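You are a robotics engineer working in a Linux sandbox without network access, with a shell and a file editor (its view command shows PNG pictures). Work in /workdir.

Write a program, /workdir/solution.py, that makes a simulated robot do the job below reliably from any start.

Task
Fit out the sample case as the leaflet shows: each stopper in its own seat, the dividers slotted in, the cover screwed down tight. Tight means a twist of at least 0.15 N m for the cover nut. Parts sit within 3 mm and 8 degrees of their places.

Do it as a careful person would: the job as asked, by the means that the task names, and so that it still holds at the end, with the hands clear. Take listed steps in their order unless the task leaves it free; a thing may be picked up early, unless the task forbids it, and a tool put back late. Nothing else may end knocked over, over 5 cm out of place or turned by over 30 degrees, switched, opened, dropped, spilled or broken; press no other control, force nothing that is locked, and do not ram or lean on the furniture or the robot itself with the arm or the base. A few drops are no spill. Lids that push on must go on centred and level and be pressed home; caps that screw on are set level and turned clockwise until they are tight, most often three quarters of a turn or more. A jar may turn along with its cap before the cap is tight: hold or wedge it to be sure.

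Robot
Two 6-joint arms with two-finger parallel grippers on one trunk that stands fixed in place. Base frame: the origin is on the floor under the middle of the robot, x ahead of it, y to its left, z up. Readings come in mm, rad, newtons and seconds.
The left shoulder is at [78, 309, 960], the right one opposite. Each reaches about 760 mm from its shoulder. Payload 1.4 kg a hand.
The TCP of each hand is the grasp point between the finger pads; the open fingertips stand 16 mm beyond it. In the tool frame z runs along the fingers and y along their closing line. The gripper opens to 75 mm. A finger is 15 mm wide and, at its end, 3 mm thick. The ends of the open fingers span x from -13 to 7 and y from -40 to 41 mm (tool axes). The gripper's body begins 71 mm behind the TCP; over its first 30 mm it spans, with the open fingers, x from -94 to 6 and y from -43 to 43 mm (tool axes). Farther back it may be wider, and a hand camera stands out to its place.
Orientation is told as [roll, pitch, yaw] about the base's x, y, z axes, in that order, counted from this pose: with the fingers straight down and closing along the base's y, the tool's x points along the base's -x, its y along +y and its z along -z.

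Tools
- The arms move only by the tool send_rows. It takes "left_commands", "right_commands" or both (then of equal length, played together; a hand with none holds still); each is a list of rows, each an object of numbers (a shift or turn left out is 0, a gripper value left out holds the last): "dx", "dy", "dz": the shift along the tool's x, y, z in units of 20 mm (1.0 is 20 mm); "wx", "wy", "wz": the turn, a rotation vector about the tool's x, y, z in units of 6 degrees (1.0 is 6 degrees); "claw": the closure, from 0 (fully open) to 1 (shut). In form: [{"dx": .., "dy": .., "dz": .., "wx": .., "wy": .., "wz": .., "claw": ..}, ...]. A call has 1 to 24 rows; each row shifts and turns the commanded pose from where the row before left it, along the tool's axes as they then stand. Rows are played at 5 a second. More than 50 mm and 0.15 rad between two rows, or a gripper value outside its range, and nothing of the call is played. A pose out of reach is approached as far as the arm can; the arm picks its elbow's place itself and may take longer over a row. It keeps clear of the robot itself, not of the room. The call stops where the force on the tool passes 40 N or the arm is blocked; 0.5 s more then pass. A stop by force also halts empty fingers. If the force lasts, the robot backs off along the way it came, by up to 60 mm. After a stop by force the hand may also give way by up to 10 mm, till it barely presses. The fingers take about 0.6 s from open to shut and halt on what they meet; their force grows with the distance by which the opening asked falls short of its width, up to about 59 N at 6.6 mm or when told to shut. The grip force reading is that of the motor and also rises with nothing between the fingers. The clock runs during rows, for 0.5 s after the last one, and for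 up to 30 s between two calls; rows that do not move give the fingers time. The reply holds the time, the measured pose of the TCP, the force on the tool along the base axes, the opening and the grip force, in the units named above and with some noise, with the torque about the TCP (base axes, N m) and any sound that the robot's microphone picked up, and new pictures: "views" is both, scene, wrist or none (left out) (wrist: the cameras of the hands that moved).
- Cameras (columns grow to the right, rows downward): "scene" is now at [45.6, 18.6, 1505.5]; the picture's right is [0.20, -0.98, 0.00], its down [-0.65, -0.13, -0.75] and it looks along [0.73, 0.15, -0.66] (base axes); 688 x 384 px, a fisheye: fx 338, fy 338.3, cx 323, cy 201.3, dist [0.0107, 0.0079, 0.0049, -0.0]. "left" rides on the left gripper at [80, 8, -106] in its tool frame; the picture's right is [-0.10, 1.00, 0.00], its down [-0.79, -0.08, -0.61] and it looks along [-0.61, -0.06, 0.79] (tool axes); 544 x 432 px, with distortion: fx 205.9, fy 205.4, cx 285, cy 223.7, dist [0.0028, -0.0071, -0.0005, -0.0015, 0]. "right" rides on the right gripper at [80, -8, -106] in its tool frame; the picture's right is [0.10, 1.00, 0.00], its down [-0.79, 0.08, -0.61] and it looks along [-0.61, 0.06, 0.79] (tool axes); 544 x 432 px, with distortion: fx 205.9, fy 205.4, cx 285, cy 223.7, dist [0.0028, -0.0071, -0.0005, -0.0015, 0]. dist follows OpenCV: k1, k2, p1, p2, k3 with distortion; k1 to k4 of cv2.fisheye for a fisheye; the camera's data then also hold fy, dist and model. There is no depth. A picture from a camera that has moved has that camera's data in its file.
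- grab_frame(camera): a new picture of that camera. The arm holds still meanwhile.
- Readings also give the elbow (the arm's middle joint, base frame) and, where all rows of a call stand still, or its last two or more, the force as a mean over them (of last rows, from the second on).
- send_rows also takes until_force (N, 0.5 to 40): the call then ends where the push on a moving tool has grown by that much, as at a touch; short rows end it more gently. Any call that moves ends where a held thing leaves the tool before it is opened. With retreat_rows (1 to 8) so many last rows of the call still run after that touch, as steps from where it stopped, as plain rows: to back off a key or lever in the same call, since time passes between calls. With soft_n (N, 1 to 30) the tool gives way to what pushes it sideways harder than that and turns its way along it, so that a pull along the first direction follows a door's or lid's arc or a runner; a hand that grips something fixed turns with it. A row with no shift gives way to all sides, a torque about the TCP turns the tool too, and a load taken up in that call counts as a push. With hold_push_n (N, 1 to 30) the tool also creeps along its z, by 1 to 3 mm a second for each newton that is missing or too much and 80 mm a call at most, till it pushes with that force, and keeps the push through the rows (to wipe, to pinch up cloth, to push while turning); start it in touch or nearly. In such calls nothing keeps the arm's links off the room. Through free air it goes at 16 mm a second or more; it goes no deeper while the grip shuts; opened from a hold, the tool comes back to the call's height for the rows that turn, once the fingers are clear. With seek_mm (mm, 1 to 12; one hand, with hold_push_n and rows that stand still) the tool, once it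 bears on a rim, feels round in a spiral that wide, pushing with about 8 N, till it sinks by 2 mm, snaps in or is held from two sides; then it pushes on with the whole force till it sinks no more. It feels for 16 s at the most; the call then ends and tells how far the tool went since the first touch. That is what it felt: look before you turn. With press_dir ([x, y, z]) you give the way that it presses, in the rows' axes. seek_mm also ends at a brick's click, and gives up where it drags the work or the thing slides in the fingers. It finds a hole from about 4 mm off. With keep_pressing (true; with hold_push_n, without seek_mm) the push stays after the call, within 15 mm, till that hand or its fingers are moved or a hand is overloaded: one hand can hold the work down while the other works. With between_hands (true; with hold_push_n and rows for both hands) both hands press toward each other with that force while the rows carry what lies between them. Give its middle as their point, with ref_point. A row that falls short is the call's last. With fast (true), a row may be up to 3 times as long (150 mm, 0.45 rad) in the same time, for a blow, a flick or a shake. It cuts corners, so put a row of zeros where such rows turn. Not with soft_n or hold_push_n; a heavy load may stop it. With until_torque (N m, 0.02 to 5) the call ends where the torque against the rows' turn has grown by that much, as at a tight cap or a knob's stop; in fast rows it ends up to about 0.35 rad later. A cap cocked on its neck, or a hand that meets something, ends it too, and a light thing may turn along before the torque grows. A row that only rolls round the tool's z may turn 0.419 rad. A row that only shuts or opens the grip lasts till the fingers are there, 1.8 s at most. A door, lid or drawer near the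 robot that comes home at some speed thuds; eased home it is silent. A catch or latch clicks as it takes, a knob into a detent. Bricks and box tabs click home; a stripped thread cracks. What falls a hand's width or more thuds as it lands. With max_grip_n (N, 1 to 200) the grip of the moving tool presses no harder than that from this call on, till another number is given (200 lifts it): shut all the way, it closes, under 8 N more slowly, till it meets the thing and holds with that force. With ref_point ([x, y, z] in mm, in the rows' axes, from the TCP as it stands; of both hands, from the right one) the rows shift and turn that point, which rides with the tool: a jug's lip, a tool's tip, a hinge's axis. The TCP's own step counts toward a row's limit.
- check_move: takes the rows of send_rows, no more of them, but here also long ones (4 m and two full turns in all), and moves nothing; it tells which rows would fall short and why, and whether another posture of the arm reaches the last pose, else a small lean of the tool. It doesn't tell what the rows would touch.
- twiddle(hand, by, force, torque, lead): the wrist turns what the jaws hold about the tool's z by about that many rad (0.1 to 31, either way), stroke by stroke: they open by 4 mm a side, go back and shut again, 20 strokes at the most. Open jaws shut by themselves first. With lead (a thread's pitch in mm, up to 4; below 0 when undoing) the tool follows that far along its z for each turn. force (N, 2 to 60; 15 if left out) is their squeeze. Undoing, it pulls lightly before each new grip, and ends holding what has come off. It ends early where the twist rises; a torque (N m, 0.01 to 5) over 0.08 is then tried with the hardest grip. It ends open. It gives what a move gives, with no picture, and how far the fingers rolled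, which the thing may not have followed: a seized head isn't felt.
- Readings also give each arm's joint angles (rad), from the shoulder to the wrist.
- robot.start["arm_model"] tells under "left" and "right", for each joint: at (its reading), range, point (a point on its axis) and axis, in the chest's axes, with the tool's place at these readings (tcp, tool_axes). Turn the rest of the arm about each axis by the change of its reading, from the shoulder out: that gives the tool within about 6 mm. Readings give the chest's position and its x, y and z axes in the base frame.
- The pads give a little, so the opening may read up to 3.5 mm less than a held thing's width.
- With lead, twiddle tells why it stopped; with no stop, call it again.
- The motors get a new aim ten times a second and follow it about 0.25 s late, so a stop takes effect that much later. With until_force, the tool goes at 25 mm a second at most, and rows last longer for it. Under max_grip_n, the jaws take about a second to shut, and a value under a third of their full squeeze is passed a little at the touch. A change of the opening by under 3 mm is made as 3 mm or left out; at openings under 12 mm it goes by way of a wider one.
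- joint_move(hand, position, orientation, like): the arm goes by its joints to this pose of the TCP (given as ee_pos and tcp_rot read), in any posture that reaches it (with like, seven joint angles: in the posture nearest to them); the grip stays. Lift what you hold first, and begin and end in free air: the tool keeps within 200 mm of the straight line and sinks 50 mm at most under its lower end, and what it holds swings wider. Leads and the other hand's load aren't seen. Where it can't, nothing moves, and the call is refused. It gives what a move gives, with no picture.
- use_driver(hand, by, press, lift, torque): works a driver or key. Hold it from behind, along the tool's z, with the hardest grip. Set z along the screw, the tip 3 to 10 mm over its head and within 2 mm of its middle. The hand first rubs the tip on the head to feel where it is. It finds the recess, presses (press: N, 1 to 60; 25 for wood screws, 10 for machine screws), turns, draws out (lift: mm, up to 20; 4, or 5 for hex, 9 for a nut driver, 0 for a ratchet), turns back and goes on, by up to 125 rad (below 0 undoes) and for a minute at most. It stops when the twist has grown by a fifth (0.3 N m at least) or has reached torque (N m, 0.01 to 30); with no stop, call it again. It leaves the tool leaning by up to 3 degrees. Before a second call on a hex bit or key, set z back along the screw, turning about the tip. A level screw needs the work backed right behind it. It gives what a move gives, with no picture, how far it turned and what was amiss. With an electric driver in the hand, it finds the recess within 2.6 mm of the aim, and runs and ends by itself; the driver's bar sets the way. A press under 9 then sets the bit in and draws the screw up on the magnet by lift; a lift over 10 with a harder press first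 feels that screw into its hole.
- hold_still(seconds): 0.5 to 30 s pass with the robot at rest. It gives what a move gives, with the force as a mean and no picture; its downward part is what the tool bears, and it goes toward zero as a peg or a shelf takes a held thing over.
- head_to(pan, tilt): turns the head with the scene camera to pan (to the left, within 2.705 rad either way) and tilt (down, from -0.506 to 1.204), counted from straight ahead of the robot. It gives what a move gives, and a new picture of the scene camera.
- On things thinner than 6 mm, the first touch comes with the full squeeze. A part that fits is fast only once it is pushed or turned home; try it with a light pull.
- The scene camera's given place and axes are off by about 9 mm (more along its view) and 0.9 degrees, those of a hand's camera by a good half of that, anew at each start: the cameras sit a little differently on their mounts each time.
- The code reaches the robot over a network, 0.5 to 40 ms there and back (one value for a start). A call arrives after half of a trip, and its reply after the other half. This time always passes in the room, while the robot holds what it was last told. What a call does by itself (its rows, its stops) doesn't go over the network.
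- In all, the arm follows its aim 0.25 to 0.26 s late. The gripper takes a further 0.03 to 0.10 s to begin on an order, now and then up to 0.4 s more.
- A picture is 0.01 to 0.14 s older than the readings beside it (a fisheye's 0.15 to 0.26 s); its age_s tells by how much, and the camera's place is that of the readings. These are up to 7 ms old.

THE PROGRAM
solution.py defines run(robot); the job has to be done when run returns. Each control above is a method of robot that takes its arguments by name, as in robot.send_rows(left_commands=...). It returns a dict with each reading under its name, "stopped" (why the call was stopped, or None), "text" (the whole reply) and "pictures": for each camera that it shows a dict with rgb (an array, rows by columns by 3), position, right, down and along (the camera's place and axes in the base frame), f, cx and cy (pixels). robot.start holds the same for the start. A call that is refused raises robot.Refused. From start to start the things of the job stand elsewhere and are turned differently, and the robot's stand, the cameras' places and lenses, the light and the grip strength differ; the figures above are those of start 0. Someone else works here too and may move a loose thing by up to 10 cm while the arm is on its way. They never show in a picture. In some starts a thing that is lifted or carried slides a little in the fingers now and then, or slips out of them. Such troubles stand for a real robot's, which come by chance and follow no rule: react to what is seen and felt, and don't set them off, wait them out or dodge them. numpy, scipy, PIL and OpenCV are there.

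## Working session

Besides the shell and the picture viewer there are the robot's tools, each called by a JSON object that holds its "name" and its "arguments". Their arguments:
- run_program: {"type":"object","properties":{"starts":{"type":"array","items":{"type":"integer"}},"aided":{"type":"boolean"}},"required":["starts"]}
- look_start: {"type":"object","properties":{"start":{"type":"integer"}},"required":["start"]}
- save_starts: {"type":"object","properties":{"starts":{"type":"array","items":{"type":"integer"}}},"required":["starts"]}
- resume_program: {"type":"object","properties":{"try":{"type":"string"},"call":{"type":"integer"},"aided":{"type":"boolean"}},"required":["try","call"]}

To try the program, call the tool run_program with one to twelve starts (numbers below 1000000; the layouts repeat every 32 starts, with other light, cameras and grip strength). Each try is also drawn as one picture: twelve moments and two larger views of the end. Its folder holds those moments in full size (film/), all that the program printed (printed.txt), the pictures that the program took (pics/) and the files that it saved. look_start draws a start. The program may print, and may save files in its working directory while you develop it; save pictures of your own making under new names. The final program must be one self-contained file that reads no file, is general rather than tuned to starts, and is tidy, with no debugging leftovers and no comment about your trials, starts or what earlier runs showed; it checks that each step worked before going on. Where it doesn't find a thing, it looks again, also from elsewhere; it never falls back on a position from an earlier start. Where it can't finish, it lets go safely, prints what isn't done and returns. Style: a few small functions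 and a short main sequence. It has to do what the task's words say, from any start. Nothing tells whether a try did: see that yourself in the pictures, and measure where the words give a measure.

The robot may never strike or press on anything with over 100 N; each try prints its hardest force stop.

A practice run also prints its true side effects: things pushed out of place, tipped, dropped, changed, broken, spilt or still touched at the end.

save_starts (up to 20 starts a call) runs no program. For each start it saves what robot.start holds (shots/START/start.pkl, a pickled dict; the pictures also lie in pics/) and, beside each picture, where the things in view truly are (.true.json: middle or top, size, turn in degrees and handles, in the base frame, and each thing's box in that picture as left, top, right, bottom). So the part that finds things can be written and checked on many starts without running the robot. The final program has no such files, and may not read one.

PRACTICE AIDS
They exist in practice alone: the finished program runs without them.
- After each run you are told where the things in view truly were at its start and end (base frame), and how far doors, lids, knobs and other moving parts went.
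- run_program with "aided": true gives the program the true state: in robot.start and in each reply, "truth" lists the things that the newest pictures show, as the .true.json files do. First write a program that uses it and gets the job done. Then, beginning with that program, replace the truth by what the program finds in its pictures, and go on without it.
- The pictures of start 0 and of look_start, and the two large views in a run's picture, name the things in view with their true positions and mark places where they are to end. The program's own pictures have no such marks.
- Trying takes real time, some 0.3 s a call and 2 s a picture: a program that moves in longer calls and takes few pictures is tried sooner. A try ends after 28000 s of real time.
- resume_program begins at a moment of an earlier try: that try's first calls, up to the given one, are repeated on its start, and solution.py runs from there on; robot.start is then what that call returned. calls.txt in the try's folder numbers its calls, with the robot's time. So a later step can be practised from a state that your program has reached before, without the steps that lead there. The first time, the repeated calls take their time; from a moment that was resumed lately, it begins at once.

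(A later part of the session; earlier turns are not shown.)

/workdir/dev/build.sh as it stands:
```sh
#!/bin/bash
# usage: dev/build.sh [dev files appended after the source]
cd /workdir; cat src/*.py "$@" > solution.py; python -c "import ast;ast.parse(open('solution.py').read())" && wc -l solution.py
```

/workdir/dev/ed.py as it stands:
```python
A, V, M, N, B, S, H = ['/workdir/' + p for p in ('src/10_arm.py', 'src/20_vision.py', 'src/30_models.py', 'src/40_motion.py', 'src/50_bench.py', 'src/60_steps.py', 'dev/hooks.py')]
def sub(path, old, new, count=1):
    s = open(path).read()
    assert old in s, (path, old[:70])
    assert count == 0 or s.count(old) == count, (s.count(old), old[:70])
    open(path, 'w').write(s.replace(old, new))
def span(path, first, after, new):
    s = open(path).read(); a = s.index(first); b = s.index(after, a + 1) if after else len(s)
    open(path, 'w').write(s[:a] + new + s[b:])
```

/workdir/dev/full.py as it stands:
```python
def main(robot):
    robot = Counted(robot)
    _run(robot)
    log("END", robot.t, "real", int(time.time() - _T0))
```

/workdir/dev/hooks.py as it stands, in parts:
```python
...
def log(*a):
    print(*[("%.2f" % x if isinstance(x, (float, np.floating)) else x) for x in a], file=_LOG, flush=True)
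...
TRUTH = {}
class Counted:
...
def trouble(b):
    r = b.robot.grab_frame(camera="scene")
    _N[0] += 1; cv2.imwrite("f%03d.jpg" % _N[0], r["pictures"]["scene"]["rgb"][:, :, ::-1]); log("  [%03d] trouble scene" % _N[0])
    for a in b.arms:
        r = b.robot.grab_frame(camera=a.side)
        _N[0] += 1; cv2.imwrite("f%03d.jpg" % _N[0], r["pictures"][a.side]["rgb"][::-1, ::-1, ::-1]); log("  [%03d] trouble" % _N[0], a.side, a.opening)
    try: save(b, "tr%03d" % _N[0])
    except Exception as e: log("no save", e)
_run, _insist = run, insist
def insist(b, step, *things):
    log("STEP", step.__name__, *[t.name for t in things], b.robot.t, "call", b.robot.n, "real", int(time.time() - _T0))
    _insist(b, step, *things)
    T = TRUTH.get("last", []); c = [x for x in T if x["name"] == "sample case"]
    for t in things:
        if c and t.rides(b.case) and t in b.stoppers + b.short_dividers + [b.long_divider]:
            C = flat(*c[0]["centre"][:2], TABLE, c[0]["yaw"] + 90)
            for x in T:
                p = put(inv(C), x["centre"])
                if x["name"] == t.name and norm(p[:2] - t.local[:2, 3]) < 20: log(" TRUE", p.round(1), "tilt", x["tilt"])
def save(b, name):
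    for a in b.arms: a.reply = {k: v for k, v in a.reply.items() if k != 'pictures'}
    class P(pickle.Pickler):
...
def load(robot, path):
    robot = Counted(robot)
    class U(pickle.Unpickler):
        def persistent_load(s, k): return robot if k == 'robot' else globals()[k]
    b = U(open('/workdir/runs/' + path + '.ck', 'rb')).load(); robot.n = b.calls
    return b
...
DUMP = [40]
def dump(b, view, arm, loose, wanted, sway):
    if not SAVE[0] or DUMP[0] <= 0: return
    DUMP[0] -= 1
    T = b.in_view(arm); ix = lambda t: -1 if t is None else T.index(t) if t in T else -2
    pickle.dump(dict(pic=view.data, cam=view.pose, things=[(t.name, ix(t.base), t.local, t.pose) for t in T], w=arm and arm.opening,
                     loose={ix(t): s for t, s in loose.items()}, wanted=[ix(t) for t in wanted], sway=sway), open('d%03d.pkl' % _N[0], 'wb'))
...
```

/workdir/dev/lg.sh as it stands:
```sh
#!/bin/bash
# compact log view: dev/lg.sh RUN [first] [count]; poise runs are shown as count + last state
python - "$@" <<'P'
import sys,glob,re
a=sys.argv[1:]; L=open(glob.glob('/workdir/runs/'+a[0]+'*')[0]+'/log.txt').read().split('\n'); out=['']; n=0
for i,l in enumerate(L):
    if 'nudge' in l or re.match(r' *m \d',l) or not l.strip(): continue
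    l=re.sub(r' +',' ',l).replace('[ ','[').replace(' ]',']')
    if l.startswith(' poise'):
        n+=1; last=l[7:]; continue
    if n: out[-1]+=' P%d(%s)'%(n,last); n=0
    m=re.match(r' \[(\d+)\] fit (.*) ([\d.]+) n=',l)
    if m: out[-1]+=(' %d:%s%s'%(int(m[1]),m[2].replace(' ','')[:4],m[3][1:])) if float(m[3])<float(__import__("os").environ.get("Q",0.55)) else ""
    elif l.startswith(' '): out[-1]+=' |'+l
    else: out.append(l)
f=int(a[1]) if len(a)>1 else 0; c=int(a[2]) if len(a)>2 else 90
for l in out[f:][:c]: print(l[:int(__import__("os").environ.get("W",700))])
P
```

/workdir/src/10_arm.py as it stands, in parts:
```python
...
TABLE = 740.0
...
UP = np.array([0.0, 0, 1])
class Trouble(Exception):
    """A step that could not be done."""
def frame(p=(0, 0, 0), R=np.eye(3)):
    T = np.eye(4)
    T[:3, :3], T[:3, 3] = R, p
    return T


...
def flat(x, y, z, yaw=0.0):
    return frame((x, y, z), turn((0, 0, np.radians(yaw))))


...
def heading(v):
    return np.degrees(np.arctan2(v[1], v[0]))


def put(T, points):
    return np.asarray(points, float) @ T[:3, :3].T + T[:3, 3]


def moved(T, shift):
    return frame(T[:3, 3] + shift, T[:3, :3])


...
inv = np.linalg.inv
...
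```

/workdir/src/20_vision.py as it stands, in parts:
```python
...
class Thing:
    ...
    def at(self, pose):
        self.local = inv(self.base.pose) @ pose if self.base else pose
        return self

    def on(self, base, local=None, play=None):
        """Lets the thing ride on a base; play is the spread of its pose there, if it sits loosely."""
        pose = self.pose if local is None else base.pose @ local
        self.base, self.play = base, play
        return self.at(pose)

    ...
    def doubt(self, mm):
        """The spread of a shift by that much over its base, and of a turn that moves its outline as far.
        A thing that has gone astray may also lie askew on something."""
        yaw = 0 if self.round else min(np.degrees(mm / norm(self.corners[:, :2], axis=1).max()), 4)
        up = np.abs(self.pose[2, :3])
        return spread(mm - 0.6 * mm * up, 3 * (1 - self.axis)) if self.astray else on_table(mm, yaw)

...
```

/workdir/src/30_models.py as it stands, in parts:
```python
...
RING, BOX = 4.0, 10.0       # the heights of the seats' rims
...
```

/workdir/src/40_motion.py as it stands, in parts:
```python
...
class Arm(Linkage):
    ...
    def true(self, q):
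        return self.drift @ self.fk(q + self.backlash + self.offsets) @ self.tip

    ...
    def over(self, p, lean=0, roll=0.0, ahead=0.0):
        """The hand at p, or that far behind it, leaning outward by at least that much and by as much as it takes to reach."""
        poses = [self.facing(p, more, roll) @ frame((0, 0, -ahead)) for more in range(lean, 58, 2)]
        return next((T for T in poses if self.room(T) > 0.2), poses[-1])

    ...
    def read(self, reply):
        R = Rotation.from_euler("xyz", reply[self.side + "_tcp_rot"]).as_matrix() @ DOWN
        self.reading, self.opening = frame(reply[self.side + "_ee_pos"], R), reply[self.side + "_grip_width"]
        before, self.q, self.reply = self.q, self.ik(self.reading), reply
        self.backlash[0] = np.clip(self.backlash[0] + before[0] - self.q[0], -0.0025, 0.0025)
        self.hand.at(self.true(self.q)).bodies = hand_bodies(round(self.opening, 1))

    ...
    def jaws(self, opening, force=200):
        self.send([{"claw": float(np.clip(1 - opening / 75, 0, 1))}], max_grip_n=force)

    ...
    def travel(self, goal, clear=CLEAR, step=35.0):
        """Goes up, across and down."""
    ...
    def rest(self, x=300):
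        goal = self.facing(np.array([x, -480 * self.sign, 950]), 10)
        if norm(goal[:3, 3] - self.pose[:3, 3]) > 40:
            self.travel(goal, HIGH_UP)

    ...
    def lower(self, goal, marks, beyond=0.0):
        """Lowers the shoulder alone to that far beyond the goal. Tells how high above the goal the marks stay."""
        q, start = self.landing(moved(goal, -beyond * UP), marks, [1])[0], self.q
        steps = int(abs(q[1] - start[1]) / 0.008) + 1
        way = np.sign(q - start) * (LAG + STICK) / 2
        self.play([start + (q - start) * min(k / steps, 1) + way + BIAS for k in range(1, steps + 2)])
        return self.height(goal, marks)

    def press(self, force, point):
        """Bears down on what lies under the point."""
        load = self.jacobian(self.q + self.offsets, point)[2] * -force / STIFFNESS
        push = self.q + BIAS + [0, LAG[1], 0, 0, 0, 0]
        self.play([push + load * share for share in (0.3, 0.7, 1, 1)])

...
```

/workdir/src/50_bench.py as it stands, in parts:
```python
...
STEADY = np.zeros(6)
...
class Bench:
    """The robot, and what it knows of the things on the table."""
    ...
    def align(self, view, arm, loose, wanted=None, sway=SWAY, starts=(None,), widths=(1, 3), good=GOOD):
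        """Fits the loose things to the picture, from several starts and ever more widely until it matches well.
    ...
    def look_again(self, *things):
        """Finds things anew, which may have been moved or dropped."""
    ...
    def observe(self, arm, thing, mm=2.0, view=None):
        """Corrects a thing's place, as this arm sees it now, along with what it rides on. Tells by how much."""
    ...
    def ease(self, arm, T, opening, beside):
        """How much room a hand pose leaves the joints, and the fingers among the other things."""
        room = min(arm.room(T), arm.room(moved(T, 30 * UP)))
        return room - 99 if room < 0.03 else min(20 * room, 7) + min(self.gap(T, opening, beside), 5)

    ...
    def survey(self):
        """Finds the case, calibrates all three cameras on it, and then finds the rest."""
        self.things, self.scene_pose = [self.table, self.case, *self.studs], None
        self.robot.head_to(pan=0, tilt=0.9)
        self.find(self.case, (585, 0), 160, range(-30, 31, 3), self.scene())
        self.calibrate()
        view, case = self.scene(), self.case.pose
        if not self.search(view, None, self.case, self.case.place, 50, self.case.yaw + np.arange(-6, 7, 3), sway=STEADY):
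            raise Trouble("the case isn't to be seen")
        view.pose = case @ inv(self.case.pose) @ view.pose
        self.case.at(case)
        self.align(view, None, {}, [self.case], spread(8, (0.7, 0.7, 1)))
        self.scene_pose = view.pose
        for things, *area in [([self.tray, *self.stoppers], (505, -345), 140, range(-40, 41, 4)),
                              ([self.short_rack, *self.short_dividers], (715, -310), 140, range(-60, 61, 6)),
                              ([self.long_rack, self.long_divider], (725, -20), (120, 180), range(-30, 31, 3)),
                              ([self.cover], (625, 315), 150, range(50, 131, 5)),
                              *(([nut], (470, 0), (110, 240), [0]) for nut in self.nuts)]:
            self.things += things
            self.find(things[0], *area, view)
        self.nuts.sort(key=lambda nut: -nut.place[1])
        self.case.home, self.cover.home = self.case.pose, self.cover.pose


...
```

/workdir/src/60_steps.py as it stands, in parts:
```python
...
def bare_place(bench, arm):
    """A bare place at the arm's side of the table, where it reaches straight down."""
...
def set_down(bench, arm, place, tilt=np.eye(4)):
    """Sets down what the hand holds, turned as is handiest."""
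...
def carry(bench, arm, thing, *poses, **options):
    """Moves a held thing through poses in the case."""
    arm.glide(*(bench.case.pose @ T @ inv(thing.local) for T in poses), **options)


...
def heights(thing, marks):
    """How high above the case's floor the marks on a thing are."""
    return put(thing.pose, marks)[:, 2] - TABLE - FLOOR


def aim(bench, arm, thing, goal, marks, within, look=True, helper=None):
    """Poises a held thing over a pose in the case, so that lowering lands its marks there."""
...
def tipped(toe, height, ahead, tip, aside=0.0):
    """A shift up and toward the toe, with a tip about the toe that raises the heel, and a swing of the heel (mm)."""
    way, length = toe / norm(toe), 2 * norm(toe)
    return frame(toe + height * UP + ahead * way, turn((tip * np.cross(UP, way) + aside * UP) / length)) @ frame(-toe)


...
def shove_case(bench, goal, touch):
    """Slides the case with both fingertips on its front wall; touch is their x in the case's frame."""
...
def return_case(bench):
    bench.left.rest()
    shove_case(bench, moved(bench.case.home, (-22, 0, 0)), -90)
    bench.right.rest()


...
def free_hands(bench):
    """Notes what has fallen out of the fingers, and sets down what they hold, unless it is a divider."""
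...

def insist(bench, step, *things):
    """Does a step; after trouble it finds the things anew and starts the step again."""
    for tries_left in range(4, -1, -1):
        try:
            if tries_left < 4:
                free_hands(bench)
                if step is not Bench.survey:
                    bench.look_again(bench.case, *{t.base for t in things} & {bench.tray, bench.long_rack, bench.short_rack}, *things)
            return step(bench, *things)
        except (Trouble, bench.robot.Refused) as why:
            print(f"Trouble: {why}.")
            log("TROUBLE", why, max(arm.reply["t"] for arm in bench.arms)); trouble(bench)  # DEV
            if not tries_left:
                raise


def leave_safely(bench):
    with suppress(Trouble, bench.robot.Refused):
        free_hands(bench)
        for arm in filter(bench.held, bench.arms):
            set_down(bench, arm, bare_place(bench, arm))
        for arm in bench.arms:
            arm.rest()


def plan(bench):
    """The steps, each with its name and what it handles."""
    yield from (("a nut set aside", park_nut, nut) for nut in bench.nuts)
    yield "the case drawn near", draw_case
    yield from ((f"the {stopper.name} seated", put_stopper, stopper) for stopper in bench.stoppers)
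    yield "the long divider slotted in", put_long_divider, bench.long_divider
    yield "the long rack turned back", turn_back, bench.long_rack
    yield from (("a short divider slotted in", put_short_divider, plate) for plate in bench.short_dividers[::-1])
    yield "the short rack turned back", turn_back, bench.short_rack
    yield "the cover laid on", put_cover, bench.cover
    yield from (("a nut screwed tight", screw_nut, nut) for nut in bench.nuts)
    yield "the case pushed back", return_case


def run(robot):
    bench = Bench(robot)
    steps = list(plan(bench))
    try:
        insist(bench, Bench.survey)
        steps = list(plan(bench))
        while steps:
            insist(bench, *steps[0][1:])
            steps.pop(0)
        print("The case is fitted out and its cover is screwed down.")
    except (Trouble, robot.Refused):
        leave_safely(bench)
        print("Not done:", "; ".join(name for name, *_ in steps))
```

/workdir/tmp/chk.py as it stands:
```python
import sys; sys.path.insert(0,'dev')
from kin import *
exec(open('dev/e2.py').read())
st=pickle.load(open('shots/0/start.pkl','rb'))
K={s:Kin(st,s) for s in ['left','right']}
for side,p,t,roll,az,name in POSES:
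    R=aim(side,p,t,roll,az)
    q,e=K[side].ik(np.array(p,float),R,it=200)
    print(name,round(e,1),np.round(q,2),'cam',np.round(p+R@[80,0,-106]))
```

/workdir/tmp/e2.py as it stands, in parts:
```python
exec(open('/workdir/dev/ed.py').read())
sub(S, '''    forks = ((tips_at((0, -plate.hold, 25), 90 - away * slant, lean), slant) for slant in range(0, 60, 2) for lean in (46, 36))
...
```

```bash
cd /workdir && cat > tmp/e3.py <<'E'
exec(open('/workdir/dev/ed.py').read())
span(S, 'def insist(', 'def plan(', '''def insist(bench, step, *things):
    """Does a step; after trouble it finds the things anew and starts the step again. Tells whether it got done."""
    for attempt in range(5):
        try:
            if attempt:
                free_hands(bench)
                if step is not Bench.survey:
                    bench.look_again(bench.case, *{t.base for t in things} & {bench.tray, bench.long_rack, bench.short_rack}, *things)
            step(bench, *things)
            return True
        except (Trouble, bench.robot.Refused) as why:
            print(f"Trouble: {why}.")
            log("TROUBLE", why, max(arm.reply["t"] for arm in bench.arms)); trouble(bench)  # DEV
    return False


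def leave_safely(bench):
    with suppress(Trouble, bench.robot.Refused):
        free_hands(bench)
        for arm in filter(bench.held, bench.arms):
            set_down(bench, arm, bare_place(bench, arm))
        for arm in bench.arms:
            arm.rest()


''')
span(S, 'def plan(', None, '''def plan(bench):
    """The steps, each with its name and what it handles."""
    return [("the things found", Bench.survey),
            *(("a nut set aside", park_nut, nut) for nut in bench.nuts),
            ("the case drawn near", draw_case),
            *((f"the {stopper.name} seated", put_stopper, stopper) for stopper in bench.stoppers),
            ("the long divider slotted in", put_long_divider, bench.long_divider),
            ("the long rack turned back", turn_back, bench.long_rack),
            *(("a short divider slotted in", put_short_divider, plate) for plate in bench.short_dividers[::-1]),
            ("the short rack turned back", turn_back, bench.short_rack),
            ("the cover laid on", put_cover, bench.cover),
            *(("a nut screwed tight", screw_nut, nut) for nut in bench.nuts),
            ("the case pushed back", return_case)]


def run(robot):
    bench = Bench(robot)
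    undone = plan(bench)
    for name, step, *things in plan(bench):
        if insist(bench, step, *things):
            undone.remove((name, step, *things))
        elif step not in (turn_back, screw_nut):
            break
    leave_safely(bench)
    print("Not done: " + "; ".join(name for name, *_ in undone) if undone else "The case is fitted out and its cover is screwed down.")
''')
sub(B, '''        self.nuts.sort(key=lambda nut: -nut.place[1])
''', '''        for nut, pose in zip(self.nuts, sorted((nut.pose for nut in self.nuts), key=lambda T: -T[1, 3])):
            nut.at(pose)
''')
sub(S, '''    shove_case(bench, moved(bench.case.home, (-22, 0, 0)), -90)
    bench.right.rest()
''', '''    shove_case(bench, moved(bench.case.home, (-22, 0, 0)), -90)
''')
sub(H, '''    _insist(b, step, *things)
    T = TRUTH''', '''    ok = _insist(b, step, *things)
    T = TRUTH''')
sub(H, '''"tilt", x["tilt"])
''', '''"tilt", x["tilt"])
    return ok
''')
E
python tmp/e3.py && dev/build.sh dev/hooks.py dev/full.py && python dev/chk.py; grep -h -B0 "TRUE\|STEP put_st" runs/040_start1/log.txt | paste - - | cut -c1-150 | head -12; ls runs/040_start6/d*.pkl | tail -22 | tr '\n' ' '; Q=.62 W=900 dev/lg.sh 040_start6 0 200 | grep -A3 "STEP put_cover"
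```

```text
1834 solution.py
unused: ['extra', 'load', 'os', 'renew', 'snap', 'spy', 'truth']
unused methods: []
STEP put_stopper long wine cork 281.20 call 200 real 198	--
 TRUE [-35.13 117.85  21.  ] 0.00	STEP put_stopper natural wine cork 331.10 call 245 real 237
--	 TRUE [-35.04  57.81  20.  ] 0.00
STEP put_stopper fat sparkling cork 363.10 call 275 real 265	--
 TRUE [-35.94  -2.26  23.  ] 0.00	STEP put_stopper dark granule cork 397.70 call 305 real 294
--	 TRUE [-34.95 -59.26  19.  ] 0.00
STEP put_stopper short wine cork 434.70 call 342 real 325	--
 TRUE [ -34.82 -120.29   19.  ] 0.00	STEP put_stopper plastic-top stopper 466.60 call 374 real 352
--	 TRUE [ 35.86 119.32  24.  ] 41.00
STEP put_stopper wood-top stopper 549.60 call 449 real 429	--
 TRUE [35.95 59.29 26.  ] 12.00	STEP put_stopper jar bung 609.70 call 500 real 486
--	 TRUE [36.05 -0.74 22.  ] 11.00
runs/040_start6/d273.pkl runs/040_start6/d319.pkl runs/040_start6/d323.pkl runs/040_start6/d325.pkl runs/040_start6/d342.pkl runs/040_start6/d375.pkl runs/040_start6/d377.pkl runs/040_start6/d383.pkl runs/040_start6/d392.pkl runs/040_start6/d394.pkl runs/040_start6/d400.pkl runs/040_start6/d409.pkl runs/040_start6/d411.pkl runs/040_start6/d417.pkl runs/040_start6/d426.pkl runs/040_start6/d428.pkl runs/040_start6/d434.pkl runs/040_start6/d443.pkl runs/040_start6/d445.pkl runs/040_start6/d451.pkl STEP put_cover cover 989.40 call 801 real 965
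cover [0. -0.68 -0.73] 1001.20 374:cove.58 375:cove.58 376:cove.49 377:cove.49 | spot cover [-0.2 -0.23 -0.29] 378:cove.20 379:cove.49 380:cove.06 381:cove.48 382:cove.07 383:cove.42
TROUBLE the cover isn't where it was 1008.80 | [384] trouble scene | [385] trouble left 40.10 | [386] trouble right 12.20
SAVED tr386 call 817 t 1008.80 | spot case [0.15 -0. -0.03] | again case [437.42 -4.68 740.] -1.19 | spot cover [0.27 -0.03 -0.07] | again cover [679.15 294.67 740.] 82.75
```

```bash
cd /workdir && python - <<'E'
import json,glob
d=json.load(open(glob.glob('shots/1/**/*right*.true.json',recursive=True)[0]))
d=d if isinstance(d,list) else d.get('things',d)
for t in d[:11]: print({k:v for k,v in t.items() if k not in('box',)})
E
for s in 1 6 7; do grep -h "TRUE" runs/040_start$s/log.txt | sed -n 6,10p | tr '\n' ' '; echo; done; grep -h "placed\|level" runs/040_start1/log.txt | sed -n 6,40p; ls runs/040_start1 | grep -v "^[fd][0-9]" | head -20
```

```text
{'name': 'sample case', 'centre': [584.0, -11.0, 770.0], 'size': [332.0, 156.0, 60.0], 'yaw': -97.0, 'tilt': 0, 'foot_top_z': [740.0, 800.0]}
{'name': 'long wine cork', 'centre': [466.0, -424.0, 760.0], 'size': [25.0, 25.0, 54.0], 'yaw': -80.0, 'tilt': 90, 'foot_top_z': [748.0, 773.0]}
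{'name': 'natural wine cork', 'centre': [440.0, -273.0, 760.0], 'size': [24.0, 24.0, 45.0], 'yaw': -80.0, 'tilt': 90, 'foot_top_z': [748.0, 772.0]}
{'name': 'fat sparkling cork', 'centre': [475.0, -474.0, 763.0], 'size': [30.0, 30.0, 48.0], 'yaw': -80.0, 'tilt': 90, 'foot_top_z': [748.0, 778.0]}
{'name': 'dark granule cork', 'centre': [448.0, -324.0, 759.0], 'size': [23.0, 23.0, 44.0], 'yaw': -80.0, 'tilt': 90, 'foot_top_z': [748.0, 771.0]}
{'name': 'short wine cork', 'centre': [457.0, -374.0, 759.0], 'size': [22.0, 22.0, 33.0], 'yaw': -80.0, 'tilt': 90, 'foot_top_z': [748.0, 770.0]}
{'name': 'plastic-top stopper', 'centre': [528.0, -361.0, 764.0], 'size': [29.0, 29.0, 32.0], 'yaw': -80.0, 'tilt': 0, 'foot_top_z': [748.0, 780.0]}
{'name': 'wood-top stopper', 'centre': [546.0, -462.0, 765.0], 'size': [34.0, 34.0, 34.0], 'yaw': -80.0, 'tilt': 0, 'foot_top_z': [748.0, 782.0]}
{'name': 'jar bung', 'centre': [510.0, -261.0, 760.0], 'size': [40.0, 40.0, 25.0], 'yaw': -80.0, 'tilt': 0, 'foot_top_z': [748.0, 773.0]}
{'name': 'metal-top stopper', 'centre': [519.0, -311.0, 764.0], 'size': [31.0, 31.0, 33.0], 'yaw': -80.0, 'tilt': 0, 'foot_top_z': [748.0, 781.0]}
{'name': 'tapered flask cork', 'centre': [537.0, -412.0, 764.0], 'size': [22.0, 22.0, 33.0], 'yaw': -80.0, 'tilt': 0, 'foot_top_z': [748.0, 781.0]}
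 TRUE [ 35.86 119.32  24.  ] 41.00  TRUE [35.95 59.29 26.  ] 12.00  TRUE [36.05 -0.74 22.  ] 11.00  TRUE [ 36.14 -60.78  26.  ] 11.00  TRUE [  35.2  -119.84   25.  ] 11.00 
 TRUE [ 34.9  120.63  24.  ] 29.00  TRUE [35.96 59.64 26.  ] 19.00  TRUE [34.99  0.61 20.  ] -2.00  TRUE [ 34.04 -59.41  24.  ] -1.00  TRUE [  34.11 -120.42   25.  ] -1.00 
 TRUE [ 34.77 119.98  24.  ] 13.00  TRUE [34.86 60.91 25.  ] 33.00  TRUE [35.    0.83 21.  ] -7.00  TRUE [ 36.15 -59.19  25.  ] -7.00  TRUE [  35.35 -120.32   25.  ] -6.00 
 level [ 0.18 -1.92  0.79]
 placed True 0.85 [ 1.61  1.1  -0.  ]
 level [ 0.56 -0.7   0.38]
 placed True 0.85 [ 0.39 -0.46 -0.  ]
 level [ 0.18 -0.59  2.21]
 level [ 0.18 -0.61  2.18]
 level [ 0.3  -0.49  2.83]
 level [ 0.69 -1.21  0.55]
 placed True 0.86 [ 1.02 -0.58 -0.  ]
 level [ 0.07 -1.    1.11]
 placed True 0.83 [ 0.91  0.08 -0.  ]
 level [-0.08 -1.25  0.48]
 placed True 0.93 [ 0.42 -0.76 -0.  ]
 level [-0.66  2.07  0.09]
 placed True 0.88 [-0.16  0.4  -0.  ]
calls.txt
film.png
log.txt
printed.txt
solution.py
tr063.ck
tr190.ck
tr355.ck
tr368.ck
```

```bash
cd /workdir && for s in 1 6 7; do Q=.5 W=900 dev/lg.sh 040_start$s 0 200 | grep "^\(plas\|wood\|jar\|metal\|taper\)" | cut -c1-420; done; grep -n "placed" -B1 runs/040_start1/log.txt | tail -12
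```

```text
plastic-top stopper right 20.24 [0.47 0. -0.88] 466.60 P2(0.51 0.26 h 0.5) | gripped 19.10 [-0.95 -0.82 -0.74] P4(0.30 1.15 h 7.6) | drawn [-0.9 0.03 2.53] [0.07] | level [0.18 -1.92 0.79] | placed True 0.85 [1.61 1.1 -0.]
plastic-top stopper left 23.33 [0.07 0. -1.] 517.70 P2(0.55 0.56 h -0.9) | gripped 18.90 [-0.34 -0.04 0.99] P5(0.51 0.82 h 5.1) | drawn [-0.07 -0. 2.06] [-0.25] | level [0.56 -0.7 0.38] | placed True 0.85 [0.39 -0.46 -0.] | TRUE [35.86 119.32 24.] 41.00
wood-top stopper right 21.40 [0.34 0. -0.94] 511.60 P4(0.77 0.75 h -1.1) P5(0.26 0.67 h 1.1) | gripped 19.30 [-1.07 -0.15 -1.33] P3(0.61 0.46 h 6.2) P4(0.49 0.19 h 5.6) | drawn [0.44 -0.35 5.06] [2.39] | level [0.18 -0.59 2.21] | level [0.18 -0.61 2.18] | level [0.3 -0.49 2.83] P2(0.42 0.96 h 4.8) | drawn [-0.47 -0.65 4.06] [1.37] | level [0.69 -1.21 0.55] | placed True 0.86 [1.02 -0.58 -0.] | TRUE [35.95 59.29 26.] 
jar bung right 20.96 [0.21 0. -0.98] 609.70 P3(0.68 0.38 h 0.6) | gripped 38.00 [-0.36 0.23 -0.23] P2(0.53 0.21 h 5.6) P5(0.68 0.36 h 5.7) | drawn [-1.93 -0.47 4.25] [1.12] | level [0.07 -1. 1.11] | placed True 0.83 [0.91 0.08 -0.] | TRUE [36.05 -0.74 22.] 11.00
metal-top stopper right 23.52 [0.07 0. -1.] 647.60 P4(0.95 0.96 h -0.7) | gripped 18.90 [-0.69 0.36 1.22] P2(0.48 0.78 h 4.5) | drawn [-0.39 1.46 2.41] [-0.13] | level [-0.08 -1.25 0.48] | placed True 0.93 [0.42 -0.76 -0.] | TRUE [36.14 -60.78 26.] 11.00
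tapered flask cork right 23.04 [0.14 0. -0.99] 681.30 P2(0.59 0.58 h -0.7) | gripped 19.60 [-0.19 0.5 0.41] P3(0.65 1.15 h 7.4) P4(0.19 0.92 h 4.6) | drawn [-0.38 0.37 1.4] [-0.49] | level [-0.66 2.07 0.09] | placed True 0.88 [-0.16 0.4 -0.] | TRUE [35.2 -119.84 25.] 11.00
plastic-top stopper right 20.24 [0.47 0. -0.88] 411.80 P2(0.36 0.28 h -0.5) | gripped 19.00 [-0.27 -0.04 0.66] P2(0.70 1.20 h 4.3) P2(0.48 0.56 h 4.7) | drawn [-1.41 2.01 2.73] [0.45] | level [-1.03 -0.29 0.46] | placed True 0.88 [0.39 0.17 -0.] | TRUE [34.9 120.63 24.] 29.00
wood-top stopper right 21.40 [0.34 0. -0.94] 446.40 P6(0.40 0.76 h 0.5) | gripped 19.00 [0.14 -0.57 -0.53] P3(0.67 0.14 h 6.0) P3(0.67 0.23 h 6.0) | drawn [-0.84 2.04 3.04] [0.29] | level [-0.39 -0.8 0.68] | placed True 0.85 [0.92 -0.11 -0.] | TRUE [35.96 59.64 26.] 19.00
jar bung right 20.96 [0.21 0. -0.98] 490.90 P8(0.14 0.71 h -0.4) | gripped 37.90 [0.66 0.23 0.87] P7(0.59 1.05 h 5.0) | drawn [-1.03 -0.01 3.33] [-0.04] | level [-1.16 0.86 -0.2] | placed True 0.92 [0.11 -0.07 -0.] | TRUE [34.99 0.61 20.] -2.00
metal-top stopper right 23.04 [0.14 0. -0.99] 536.10 P3(0.80 0.73 h -0.1) | gripped 18.70 [-0.52 0.09 0.59] P6(0.44 0.32 h 6.5) | drawn [-0.68 0.93 1.82] [-0.69] | level [0.22 -0.82 -0.23] | placed True 0.93 [-0.31 -0.21 -0.] | TRUE [34.04 -59.41 24.] -1.00
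tapered flask cork right 22.56 [0.21 0. -0.98] 573.80 P3(0.27 0.75 h 0.5) | gripped 19.20 [-0.46 0.19 0.17] P4(0.26 0.99 h 3.4) | drawn [-0.44 0.17 3.17] [1.28] | level [-0.22 -0.48 -0.28] | placed True 0.83 [-0.64 -0.43 -0.] | TRUE [34.11 -120.42 25.] -1.00
plastic-top stopper right 19.96 [0.53 0. -0.85] 398.20 P3(0.69 0.52 h 1.0) | gripped 19.00 [-1.6 -0.77 -0.26] P3(0.18 0.28 h 7.6) | drawn [-1.65 0.52 2.59] [0.25] | level [-0.37 -0.02 -0.26] | placed True 0.85 [0.29 0.44 -0.] | TRUE [34.77 119.98 24.] 13.00
wood-top stopper right 21.20 [0.34 0. -0.94] 432.80 P3(0.71 0.87 h 0.4) | gripped 18.80 [-0.85 -0.81 0.41] P5(0.23 0.93 h 4.0) | drawn [-0.69 -0.28 3.33] [0.71] | level [0.21 1.05 -0.72] | placed True 0.88 [-0.49 0.25 -0.] | TRUE [34.86 60.91 25.] 33.00
jar bung right 20.96 [0.21 0. -0.98] 471.30 P4(0.43 0.61 h -0.1) | gripped 38.40 [0.84 0.2 0.02] P3(0.56 0.42 h 7.9) P5(0.53 0.31 h 5.3) | drawn [0.07 -0.62 2.62] [-0.56] | level [-1.55 0.74 2.27] | level [-0.98 -0.35 -0.73] | placed True 0.91 [-0.11 0.01 -0.] | TRUE [35. 0.83 21.] -7.00
metal-top stopper right 22.56 [0.21 0. -0.98] 512.50 P3(0.53 0.66 h 0.1) | gripped 18.90 [-0.19 -0.73 0.51] P4(0.35 0.34 h 4.1) | drawn [-0.7 0.11 1.35] [-1.09] | level [0.52 0.2 0.5] | placed True 0.93 [0.29 -0.41 -0.] | TRUE [36.15 -59.19 25.] -7.00
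tapered flask cork right 22.56 [0.21 0. -0.98] 547.90 P4(0.70 0.42 h -0.4) | gripped 19.70 [0.89 -0.07 0.84] P5(0.10 0.61 h 6.6) | drawn [0.6 0.17 3.01] [1.15] | level [0.39 -0.01 0.07] | placed True 0.88 [-0.8 -0.47 -0.] | TRUE [35.35 -120.32 25.] -6.00
--
813-  [227] fit wood-top s 0.86 n=46
814: placed True 0.86 [ 1.02 -0.58 -0.  ]
--
869-  [243] fit jar bung 0.86 n=26
870: placed True 0.83 [ 0.91  0.08 -0.  ]
--
914-  [257] fit metal-top  0.95 n=38
915: placed True 0.93 [ 0.42 -0.76 -0.  ]
--
968-  [273] fit tapered fl 0.92 n=21
969: placed True 0.88 [-0.16  0.4  -0.  ]
```

```bash
cd /workdir && cat dev/m.py; python dev/m.py 040_start1 2 1.6 330,230,800,560 227 243 257 273
```

```text
import sys,cv2,numpy as np
# m.py run cols scale [x0,y0,x1,y1] n n n...
run,cols,sc=sys.argv[1],int(sys.argv[2]),float(sys.argv[3]); a=sys.argv[4:]; box=None
import glob
run=glob.glob('/workdir/runs/'+run+'*')[0]
if ',' in a[0]: box=[int(x) for x in a[0].split(',')]; a=a[1:]
ims=[]
for n in a:
    im=cv2.imread(f'{run}/f{int(n):03d}.jpg')
    if box: im=im[box[1]:box[3],box[0]:box[2]]
    im=cv2.resize(im,None,fx=sc,fy=sc,interpolation=cv2.INTER_AREA if sc<1 else cv2.INTER_CUBIC); cv2.putText(im,n,(3,14),0,0.5,(0,255,255),1); ims.append(im)
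H=max(i.shape[0] for i in ims);W=max(i.shape[1] for i in ims)
ims=[cv2.copyMakeBorder(i,0,H-i.shape[0],0,W-i.shape[1],0) for i in ims]
while len(ims)%cols: ims.append(ims[0]*0)
cv2.imwrite('/workdir/tmp/a.png',np.vstack([np.hstack(ims[i:i+cols]) for i in range(0,len(ims),cols)]))
```

View /workdir/tmp/a.png

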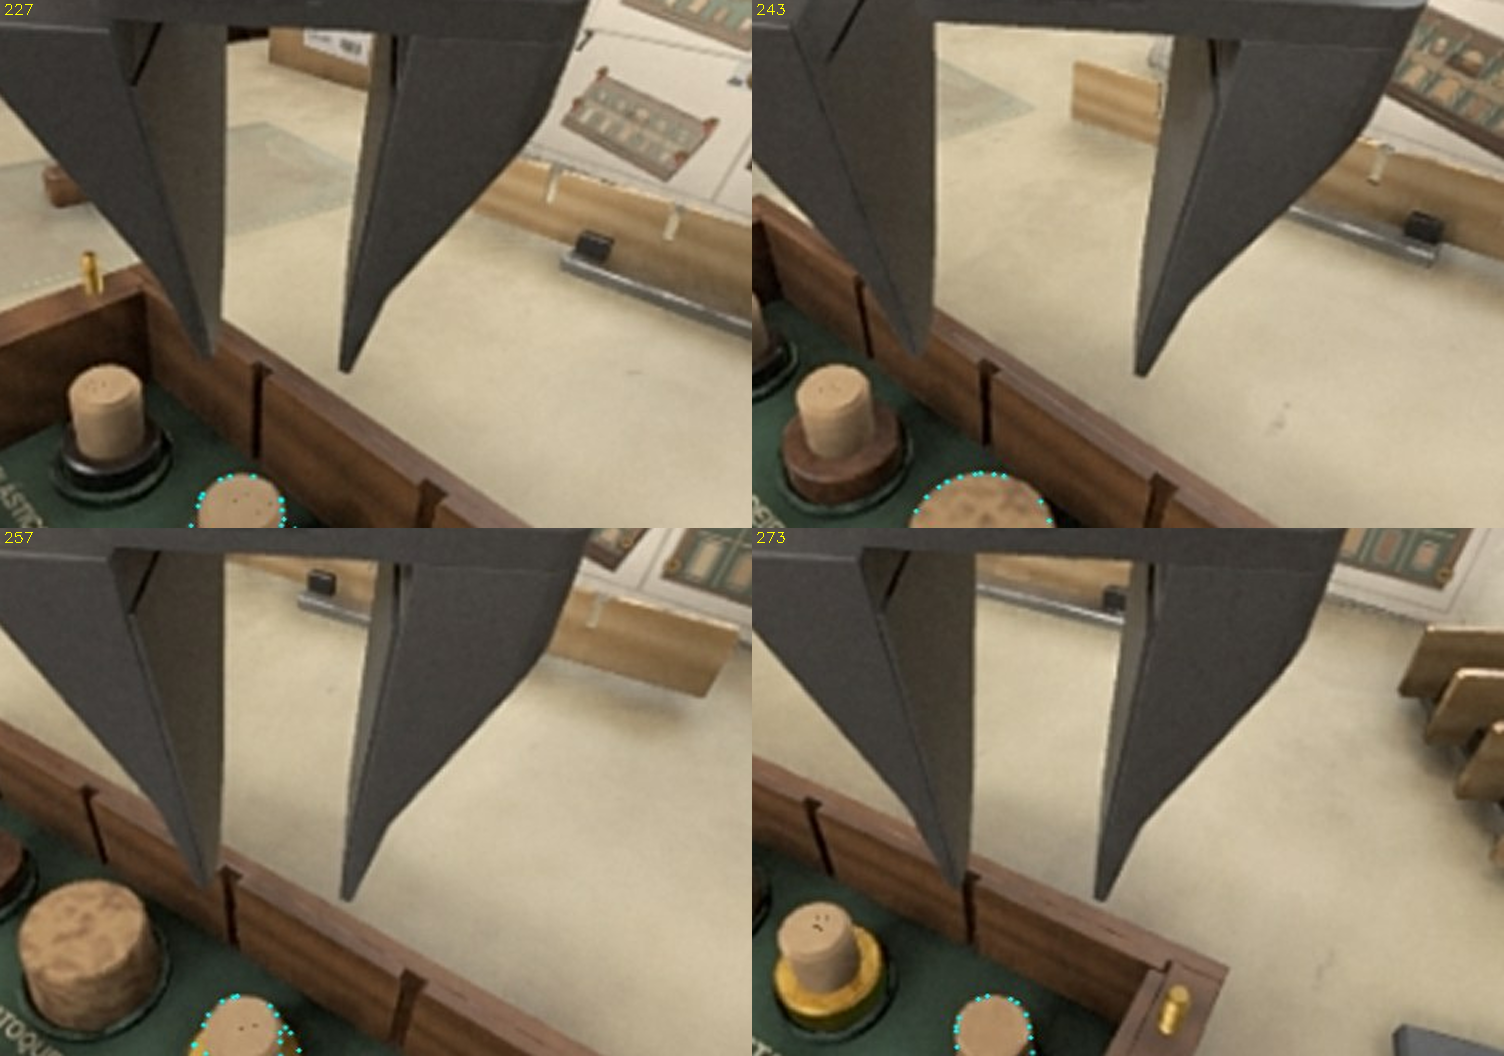

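```bash
cd /workdir && cat > dev/x_ring.py <<'E'

VAR = [0]
def edge_into_ring(bench, arm, stopper, seat):
    radius = stopper.corners[:, 0].max()
    toes, tip = [put(flat(0, 0, 0, yaw), (radius, 0, 0)) for yaw in range(0, 360, 30)], 0.32 * radius
    hand = lambda toe: bench.case.pose @ seat @ tipped(toe, 0, 0, tip) @ inv(stopper.local)
    toe = max(toes, key=lambda toe: bench.ease(arm, hand(toe), stopper.width, stopper) + 0.05 * (hand(toe) @ arm.eye)[2, 3])
    if VAR[0] & 2: arm.jaws(0, 30)
    for _ in range(4):
        carry(bench, arm, stopper, seat @ tipped(toe, RING + 10, -2.5, tip))
        arm.lower(*aim(bench, arm, stopper, seat @ tipped(toe, RING, -2.5, tip), [toe], 1.0), 4)
        carry(bench, arm, stopper, seat @ tipped(toe, 0, 3, tip), step=1.5, push=1)
        log(" drawn", (inv(bench.case.pose @ seat) @ stopper.pose)[:3, 3] @ toe / radius, heights(stopper, [toe]), "toe", heading(seat[:3, :3] @ toe))  # DEV
        for aside in (0, 3, -3):
            if VAR[0] & 1:
                carry(bench, arm, stopper, *(seat @ tipped(toe, h, a, t * tip) @ flat(0, 0, 0, y) for h, a, t, y in
                                             ((0, 3, 1, 15), (-1, 3, 0.3, -15), (-2, 1.5, 0, 15), (-2, 0, 0, 0))), step=15, push=1)
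            else:
                carry(bench, arm, stopper, seat @ frame(np.cross(UP, toe) * aside / radius) @ tipped(toe, -2, 2, 0), step=5, push=1)
            log(" level", (inv(bench.case.pose @ seat) @ stopper.pose)[:3, 3])  # DEV
            if heights(stopper, [(0, 0, 0)])[0] < 1.5:
                return arm.press(3, stopper.place)
    raise Trouble(f"the {stopper.name} doesn't go into its ring")

def in_seat(bench, arm, stopper):
    arm.travel(arm.over(put(bench.case.pose, stopper.seat[:3, 3]) + [15, 0, 85], 5), TABLE + 85)
    view = arm.view()
    bench.observe(arm, bench.case, view=view)
    stopper.on(bench.case, stopper.seat)
    DUMP[0] = 5; _N[0] += 1; dump(bench, view, arm, {stopper: stopper.doubt(1.5)}, [stopper], STEADY); DUMP[0] = 0
    x = [x for x in TRUTH["last"] if x["name"] == stopper.name][0]
    log("RES", VAR[0], stopper.name[:4], arm.side, "d", _N[0], "z", x["centre"][2], "tilt", x["tilt"], x["foot_top_z"])
    seen = bench.align(view, arm, {stopper: stopper.doubt(1.5)}, sway=STEADY)
    return True

def main(robot):
    robot = Counted(robot); b = Bench(robot); DUMP[0] = 0
    for name, step, *things in plan(b)[:6]: insist(b, step, *things)
    k = 0
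    for rnd in range(4):
        for s in b.stoppers[5:]:
            VAR[0] = k % 4; k += 1
            insist(b, put_stopper, s)
    log("END", robot.t, "real", int(time.time() - _T0))
E
dev/build.sh dev/hooks.py dev/x_ring.py
```

```text
1874 solution.py
```

{"name": "run_program", "arguments": {"starts": [1,9,10,12], "aided": true}}

```text
start 1: the program ran to its end; ended at 1779 s after 1423 calls; force stops 0; side effects: none; picture: runs/041_start1/film.png
truly, at the start (base frame, mm): sample case middle [584.0, -11.0, 770.0], turned -97.0 degrees; long wine cork middle [466.0, -424.0, 760.0], turned -80.0 degrees; natural wine cork middle [440.0, -273.0, 760.0], turned -80.0 degrees; fat sparkling cork middle [475.0, -474.0, 763.0], turned -80.0 degrees; dark granule cork middle [448.0, -324.0, 759.0], turned -80.0 degrees; short wine cork middle [457.0, -374.0, 759.0], turned -80.0 degrees; plastic-top stopper middle [528.0, -361.0, 764.0], turned -80.0 degrees; wood-top stopper middle [546.0, -462.0, 765.0], turned -80.0 degrees; jar bung middle [510.0, -261.0, 760.0], turned -80.0 degrees; metal-top stopper middle [519.0, -311.0, 764.0], turned -80.0 degrees; tapered flask cork middle [537.0, -412.0, 764.0], turned -80.0 degrees; long divider middle [739.0, 5.0, 766.0], turned -88.0 degrees; short divider middle [653.0, -319.0, 766.0], turned -66.0 degrees; short divider middle [686.0, -305.0, 766.0], turned -66.0 degrees; short divider middle [719.0, -290.0, 766.0], turned -66.0 degrees; short divider middle [751.0, -275.0, 766.0], turned -66.0 degrees
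truly, at the end (base frame, mm): sample case middle [429.0, -3.0, 770.0], turned -90.0 degrees; long wine cork middle [466.0, -424.0, 761.0], turned -80.0 degrees; natural wine cork middle [440.0, -273.0, 760.0], turned -80.0 degrees; fat sparkling cork middle [475.0, -474.0, 763.0], turned -80.0 degrees; dark granule cork middle [448.0, -324.0, 760.0], turned -80.0 degrees; short wine cork middle [457.0, -374.0, 759.0], turned -80.0 degrees; plastic-top stopper middle [466.0, 117.0, 765.0], turned -162.0 degrees; wood-top stopper middle [465.0, 56.0, 766.0], turned -45.0 degrees; jar bung middle [464.0, -3.0, 761.0], turned -72.0 degrees; metal-top stopper middle [463.0, -64.0, 765.0], turned -75.0 degrees; tapered flask cork middle [463.0, -123.0, 765.0], turned -154.0 degrees; long divider middle [739.0, 5.0, 766.0], turned -88.0 degrees; short divider middle [653.0, -319.0, 766.0], turned -66.0 degrees; short divider middle [686.0, -305.0, 766.0], turned -66.0 degrees; short divider middle [719.0, -290.0, 766.0], turned -66.0 degrees; short divider middle [751.0, -275.0, 766.0], turned -66.0 degrees
Trouble: the cover nut isn't where it was.
Trouble: the right arm was stopped: stopped in row 6 (right hand): the held thing left the tool; the commanded pose is now the measured one.
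The cover nut has fallen out of the fingers.
Trouble: the fingers didn't get the plastic-top stopper.
Trouble: the fingers didn't get the plastic-top stopper.
Trouble: the fingers didn't get the plastic-top stopper.
Trouble: the fingers didn't get the jar bung.

start 9: the program ran to its end; ended at 1826 s after 1420 calls; force stops 0; side effects: none; picture: runs/041_start9/film.png
truly, at the start (base frame, mm): sample case middle [577.0, 6.0, 770.0], turned -95.0 degrees; long wine cork middle [488.0, -387.0, 760.0], turned -88.0 degrees; natural wine cork middle [482.0, -234.0, 760.0], turned -88.0 degrees; fat sparkling cork middle [490.0, -438.0, 763.0], turned -88.0 degrees; dark granule cork middle [484.0, -285.0, 759.0], turned -88.0 degrees; short wine cork middle [486.0, -336.0, 759.0], turned -88.0 degrees; plastic-top stopper middle [558.0, -334.0, 764.0], turned -88.0 degrees; wood-top stopper middle [562.0, -435.0, 765.0], turned -88.0 degrees; jar bung middle [554.0, -232.0, 760.0], turned -88.0 degrees; metal-top stopper middle [556.0, -283.0, 764.0], turned -88.0 degrees; tapered flask cork middle [560.0, -385.0, 764.0], turned -88.0 degrees; long divider middle [728.0, 42.0, 766.0], turned -97.0 degrees; short divider middle [643.0, -354.0, 766.0], turned -95.0 degrees; short divider middle [679.0, -357.0, 766.0], turned -95.0 degrees; short divider middle [715.0, -361.0, 766.0], turned -95.0 degrees; short divider middle [750.0, -364.0, 766.0], turned -95.0 degrees
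truly, at the end (base frame, mm): sample case middle [460.0, 6.0, 770.0], turned -90.0 degrees; natural wine cork middle [491.0, -233.0, 760.0], turned -88.0 degrees; dark granule cork middle [494.0, -285.0, 759.0], turned -88.0 degrees; short wine cork middle [495.0, -336.0, 759.0], turned -88.0 degrees; plastic-top stopper middle [496.0, 126.0, 764.0], turned -179.0 degrees; wood-top stopper middle [496.0, 67.0, 766.0], turned -65.0 degrees; jar bung middle [495.0, 6.0, 760.0], turned -89.0 degrees; metal-top stopper middle [495.0, -54.0, 765.0], turned -95.0 degrees; tapered flask cork middle [494.0, -115.0, 765.0], turned 23.0 degrees; long divider middle [728.0, 42.0, 766.0], turned -97.0 degrees; short divider middle [643.0, -354.0, 766.0], turned -95.0 degrees; short divider middle [679.0, -357.0, 766.0], turned -95.0 degrees; short divider middle [715.0, -361.0, 766.0], turned -95.0 degrees; short divider middle [750.0, -364.0, 766.0], turned -95.0 degrees; case cover middle [591.0, 328.0, 753.0], turned -6.0 degrees; cover nut middle [414.0, 468.0, 746.0], turned -100.0 degrees
Trouble: the right arm was stopped: stopped in row 1 (right hand): the held thing left the tool; the commanded pose is now the measured one.
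The tapered flask cork has fallen out of the fingers.
Trouble: the tapered flask cork isn't where it was.
Trouble: the tapered flask cork is being moved.
Trouble: the tapered flask cork isn't where it was.
Trouble: the tapered flask cork isn't where it was.
Trouble: the fingers didn't get the tapered flask cork.
Trouble: the fingers didn't get the tapered flask cork.
Trouble: the tapered flask cork isn't where it was.
Trouble: the tapered flask cork isn't to be seen.
Trouble: the tapered flask cork isn't where it was.
Trouble: the tapered flask cork isn't where it was.

start 10: the program ran to its end; ended at 1724 s after 1352 calls; force stops 0; side effects: none; picture: runs/041_start10/film.png
truly, at the start (base frame, mm): sample case middle [586.0, 7.0, 770.0], turned -85.0 degrees; long wine cork middle [454.0, -374.0, 760.0], turned -89.0 degrees; natural wine cork middle [451.0, -221.0, 760.0], turned -89.0 degrees; fat sparkling cork middle [455.0, -425.0, 763.0], turned -89.0 degrees; dark granule cork middle [452.0, -272.0, 759.0], turned -89.0 degrees; short wine cork middle [453.0, -323.0, 759.0], turned -89.0 degrees; plastic-top stopper middle [525.0, -321.0, 764.0], turned -89.0 degrees; wood-top stopper middle [527.0, -423.0, 765.0], turned -89.0 degrees; jar bung middle [523.0, -219.0, 760.0], turned -89.0 degrees; metal-top stopper middle [524.0, -270.0, 764.0], turned -89.0 degrees; tapered flask cork middle [526.0, -372.0, 764.0], turned -89.0 degrees; long divider middle [737.0, 11.0, 766.0], turned -91.0 degrees; short divider middle [658.0, -303.0, 766.0], turned -69.0 degrees; short divider middle [692.0, -290.0, 766.0], turned -69.0 degrees; short divider middle [725.0, -277.0, 766.0], turned -69.0 degrees; short divider middle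 [759.0, -264.0, 766.0], turned -69.0 degrees
truly, at the end (base frame, mm): sample case middle [403.0, 7.0, 770.0], turned -91.0 degrees; long wine cork middle [454.0, -374.0, 761.0], turned -89.0 degrees; natural wine cork middle [451.0, -221.0, 760.0], turned -89.0 degrees; fat sparkling cork middle [455.0, -425.0, 763.0], turned -89.0 degrees; dark granule cork middle [452.0, -272.0, 760.0], turned -89.0 degrees; short wine cork middle [453.0, -323.0, 759.0], turned -89.0 degrees; plastic-top stopper middle [440.0, 126.0, 764.0], turned 82.0 degrees; wood-top stopper middle [440.0, 66.0, 765.0], turned -10.0 degrees; jar bung middle [439.0, 6.0, 761.0], turned -161.0 degrees; metal-top stopper middle [437.0, -54.0, 765.0], turned -156.0 degrees; tapered flask cork middle [435.0, -114.0, 765.0], turned 108.0 degrees; long divider middle [737.0, 11.0, 766.0], turned -91.0 degrees; short divider middle [658.0, -303.0, 766.0], turned -69.0 degrees; short divider middle [692.0, -290.0, 766.0], turned -69.0 degrees; short divider middle [725.0, -277.0, 766.0], turned -69.0 degrees; short divider middle [759.0, -264.0, 766.0], turned -69.0 degrees
Trouble: the jar bung doesn't go into its ring.
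Trouble: the fingers didn't get the plastic-top stopper.
Trouble: the wood-top stopper isn't where it was.
Trouble: the jar bung isn't where it was.
Trouble: the jar bung isn't where it was.
Trouble: the fingers didn't get the plastic-top stopper.

start 12: the program ran to its end; ended at 1173 s after 900 calls; force stops 0; side effects: none; picture: runs/041_start12/film.png
truly, at the start (base frame, mm): sample case middle [579.0, 3.0, 770.0], turned -84.0 degrees; long wine cork middle [454.0, -388.0, 760.0], turned -94.0 degrees; natural wine cork middle [464.0, -235.0, 760.0], turned -94.0 degrees; fat sparkling cork middle [450.0, -439.0, 763.0], turned -94.0 degrees; dark granule cork middle [460.0, -286.0, 759.0], turned -94.0 degrees; short wine cork middle [457.0, -337.0, 759.0], turned -94.0 degrees; plastic-top stopper middle [529.0, -341.0, 764.0], turned -94.0 degrees; wood-top stopper middle [522.0, -443.0, 765.0], turned -94.0 degrees; jar bung middle [536.0, -240.0, 760.0], turned -94.0 degrees; metal-top stopper middle [532.0, -291.0, 764.0], turned -94.0 degrees; tapered flask cork middle [526.0, -392.0, 764.0], turned -94.0 degrees; long divider middle [725.0, 5.0, 766.0], turned -92.0 degrees; short divider middle [666.0, -319.0, 766.0], turned -106.0 degrees; short divider middle [701.0, -329.0, 766.0], turned -106.0 degrees; short divider middle [735.0, -339.0, 766.0], turned -106.0 degrees; short divider middle [770.0, -349.0, 766.0], turned -106.0 degrees
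truly, at the end (base frame, mm): sample case middle [429.0, 5.0, 770.0], turned -88.0 degrees; long wine cork middle [454.0, -388.0, 761.0], turned -94.0 degrees; natural wine cork middle [464.0, -235.0, 760.0], turned -94.0 degrees; fat sparkling cork middle [450.0, -439.0, 763.0], turned -94.0 degrees; dark granule cork middle [460.0, -286.0, 760.0], turned -94.0 degrees; short wine cork middle [457.0, -337.0, 759.0], turned -94.0 degrees; plastic-top stopper middle [459.0, 127.0, 764.0], turned 175.0 degrees; wood-top stopper middle [461.0, 66.0, 765.0], turned -62.0 degrees; jar bung middle [463.0, 7.0, 760.0], turned -89.0 degrees; metal-top stopper middle [467.0, -54.0, 765.0], turned -83.0 degrees; tapered flask cork middle [469.0, -113.0, 765.0], turned 85.0 degrees; long divider middle [725.0, 5.0, 766.0], turned -92.0 degrees; short divider middle [666.0, -319.0, 766.0], turned -106.0 degrees; short divider middle [701.0, -329.0, 766.0], turned -106.0 degrees; short divider middle [735.0, -339.0, 766.0], turned -106.0 degrees; short divider middle [770.0, -349.0, 766.0], turned -106.0 degrees
Trouble: the left arm was stopped: stopped in row 3 (left hand): the held thing left the tool; the commanded pose is now the measured one.
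```

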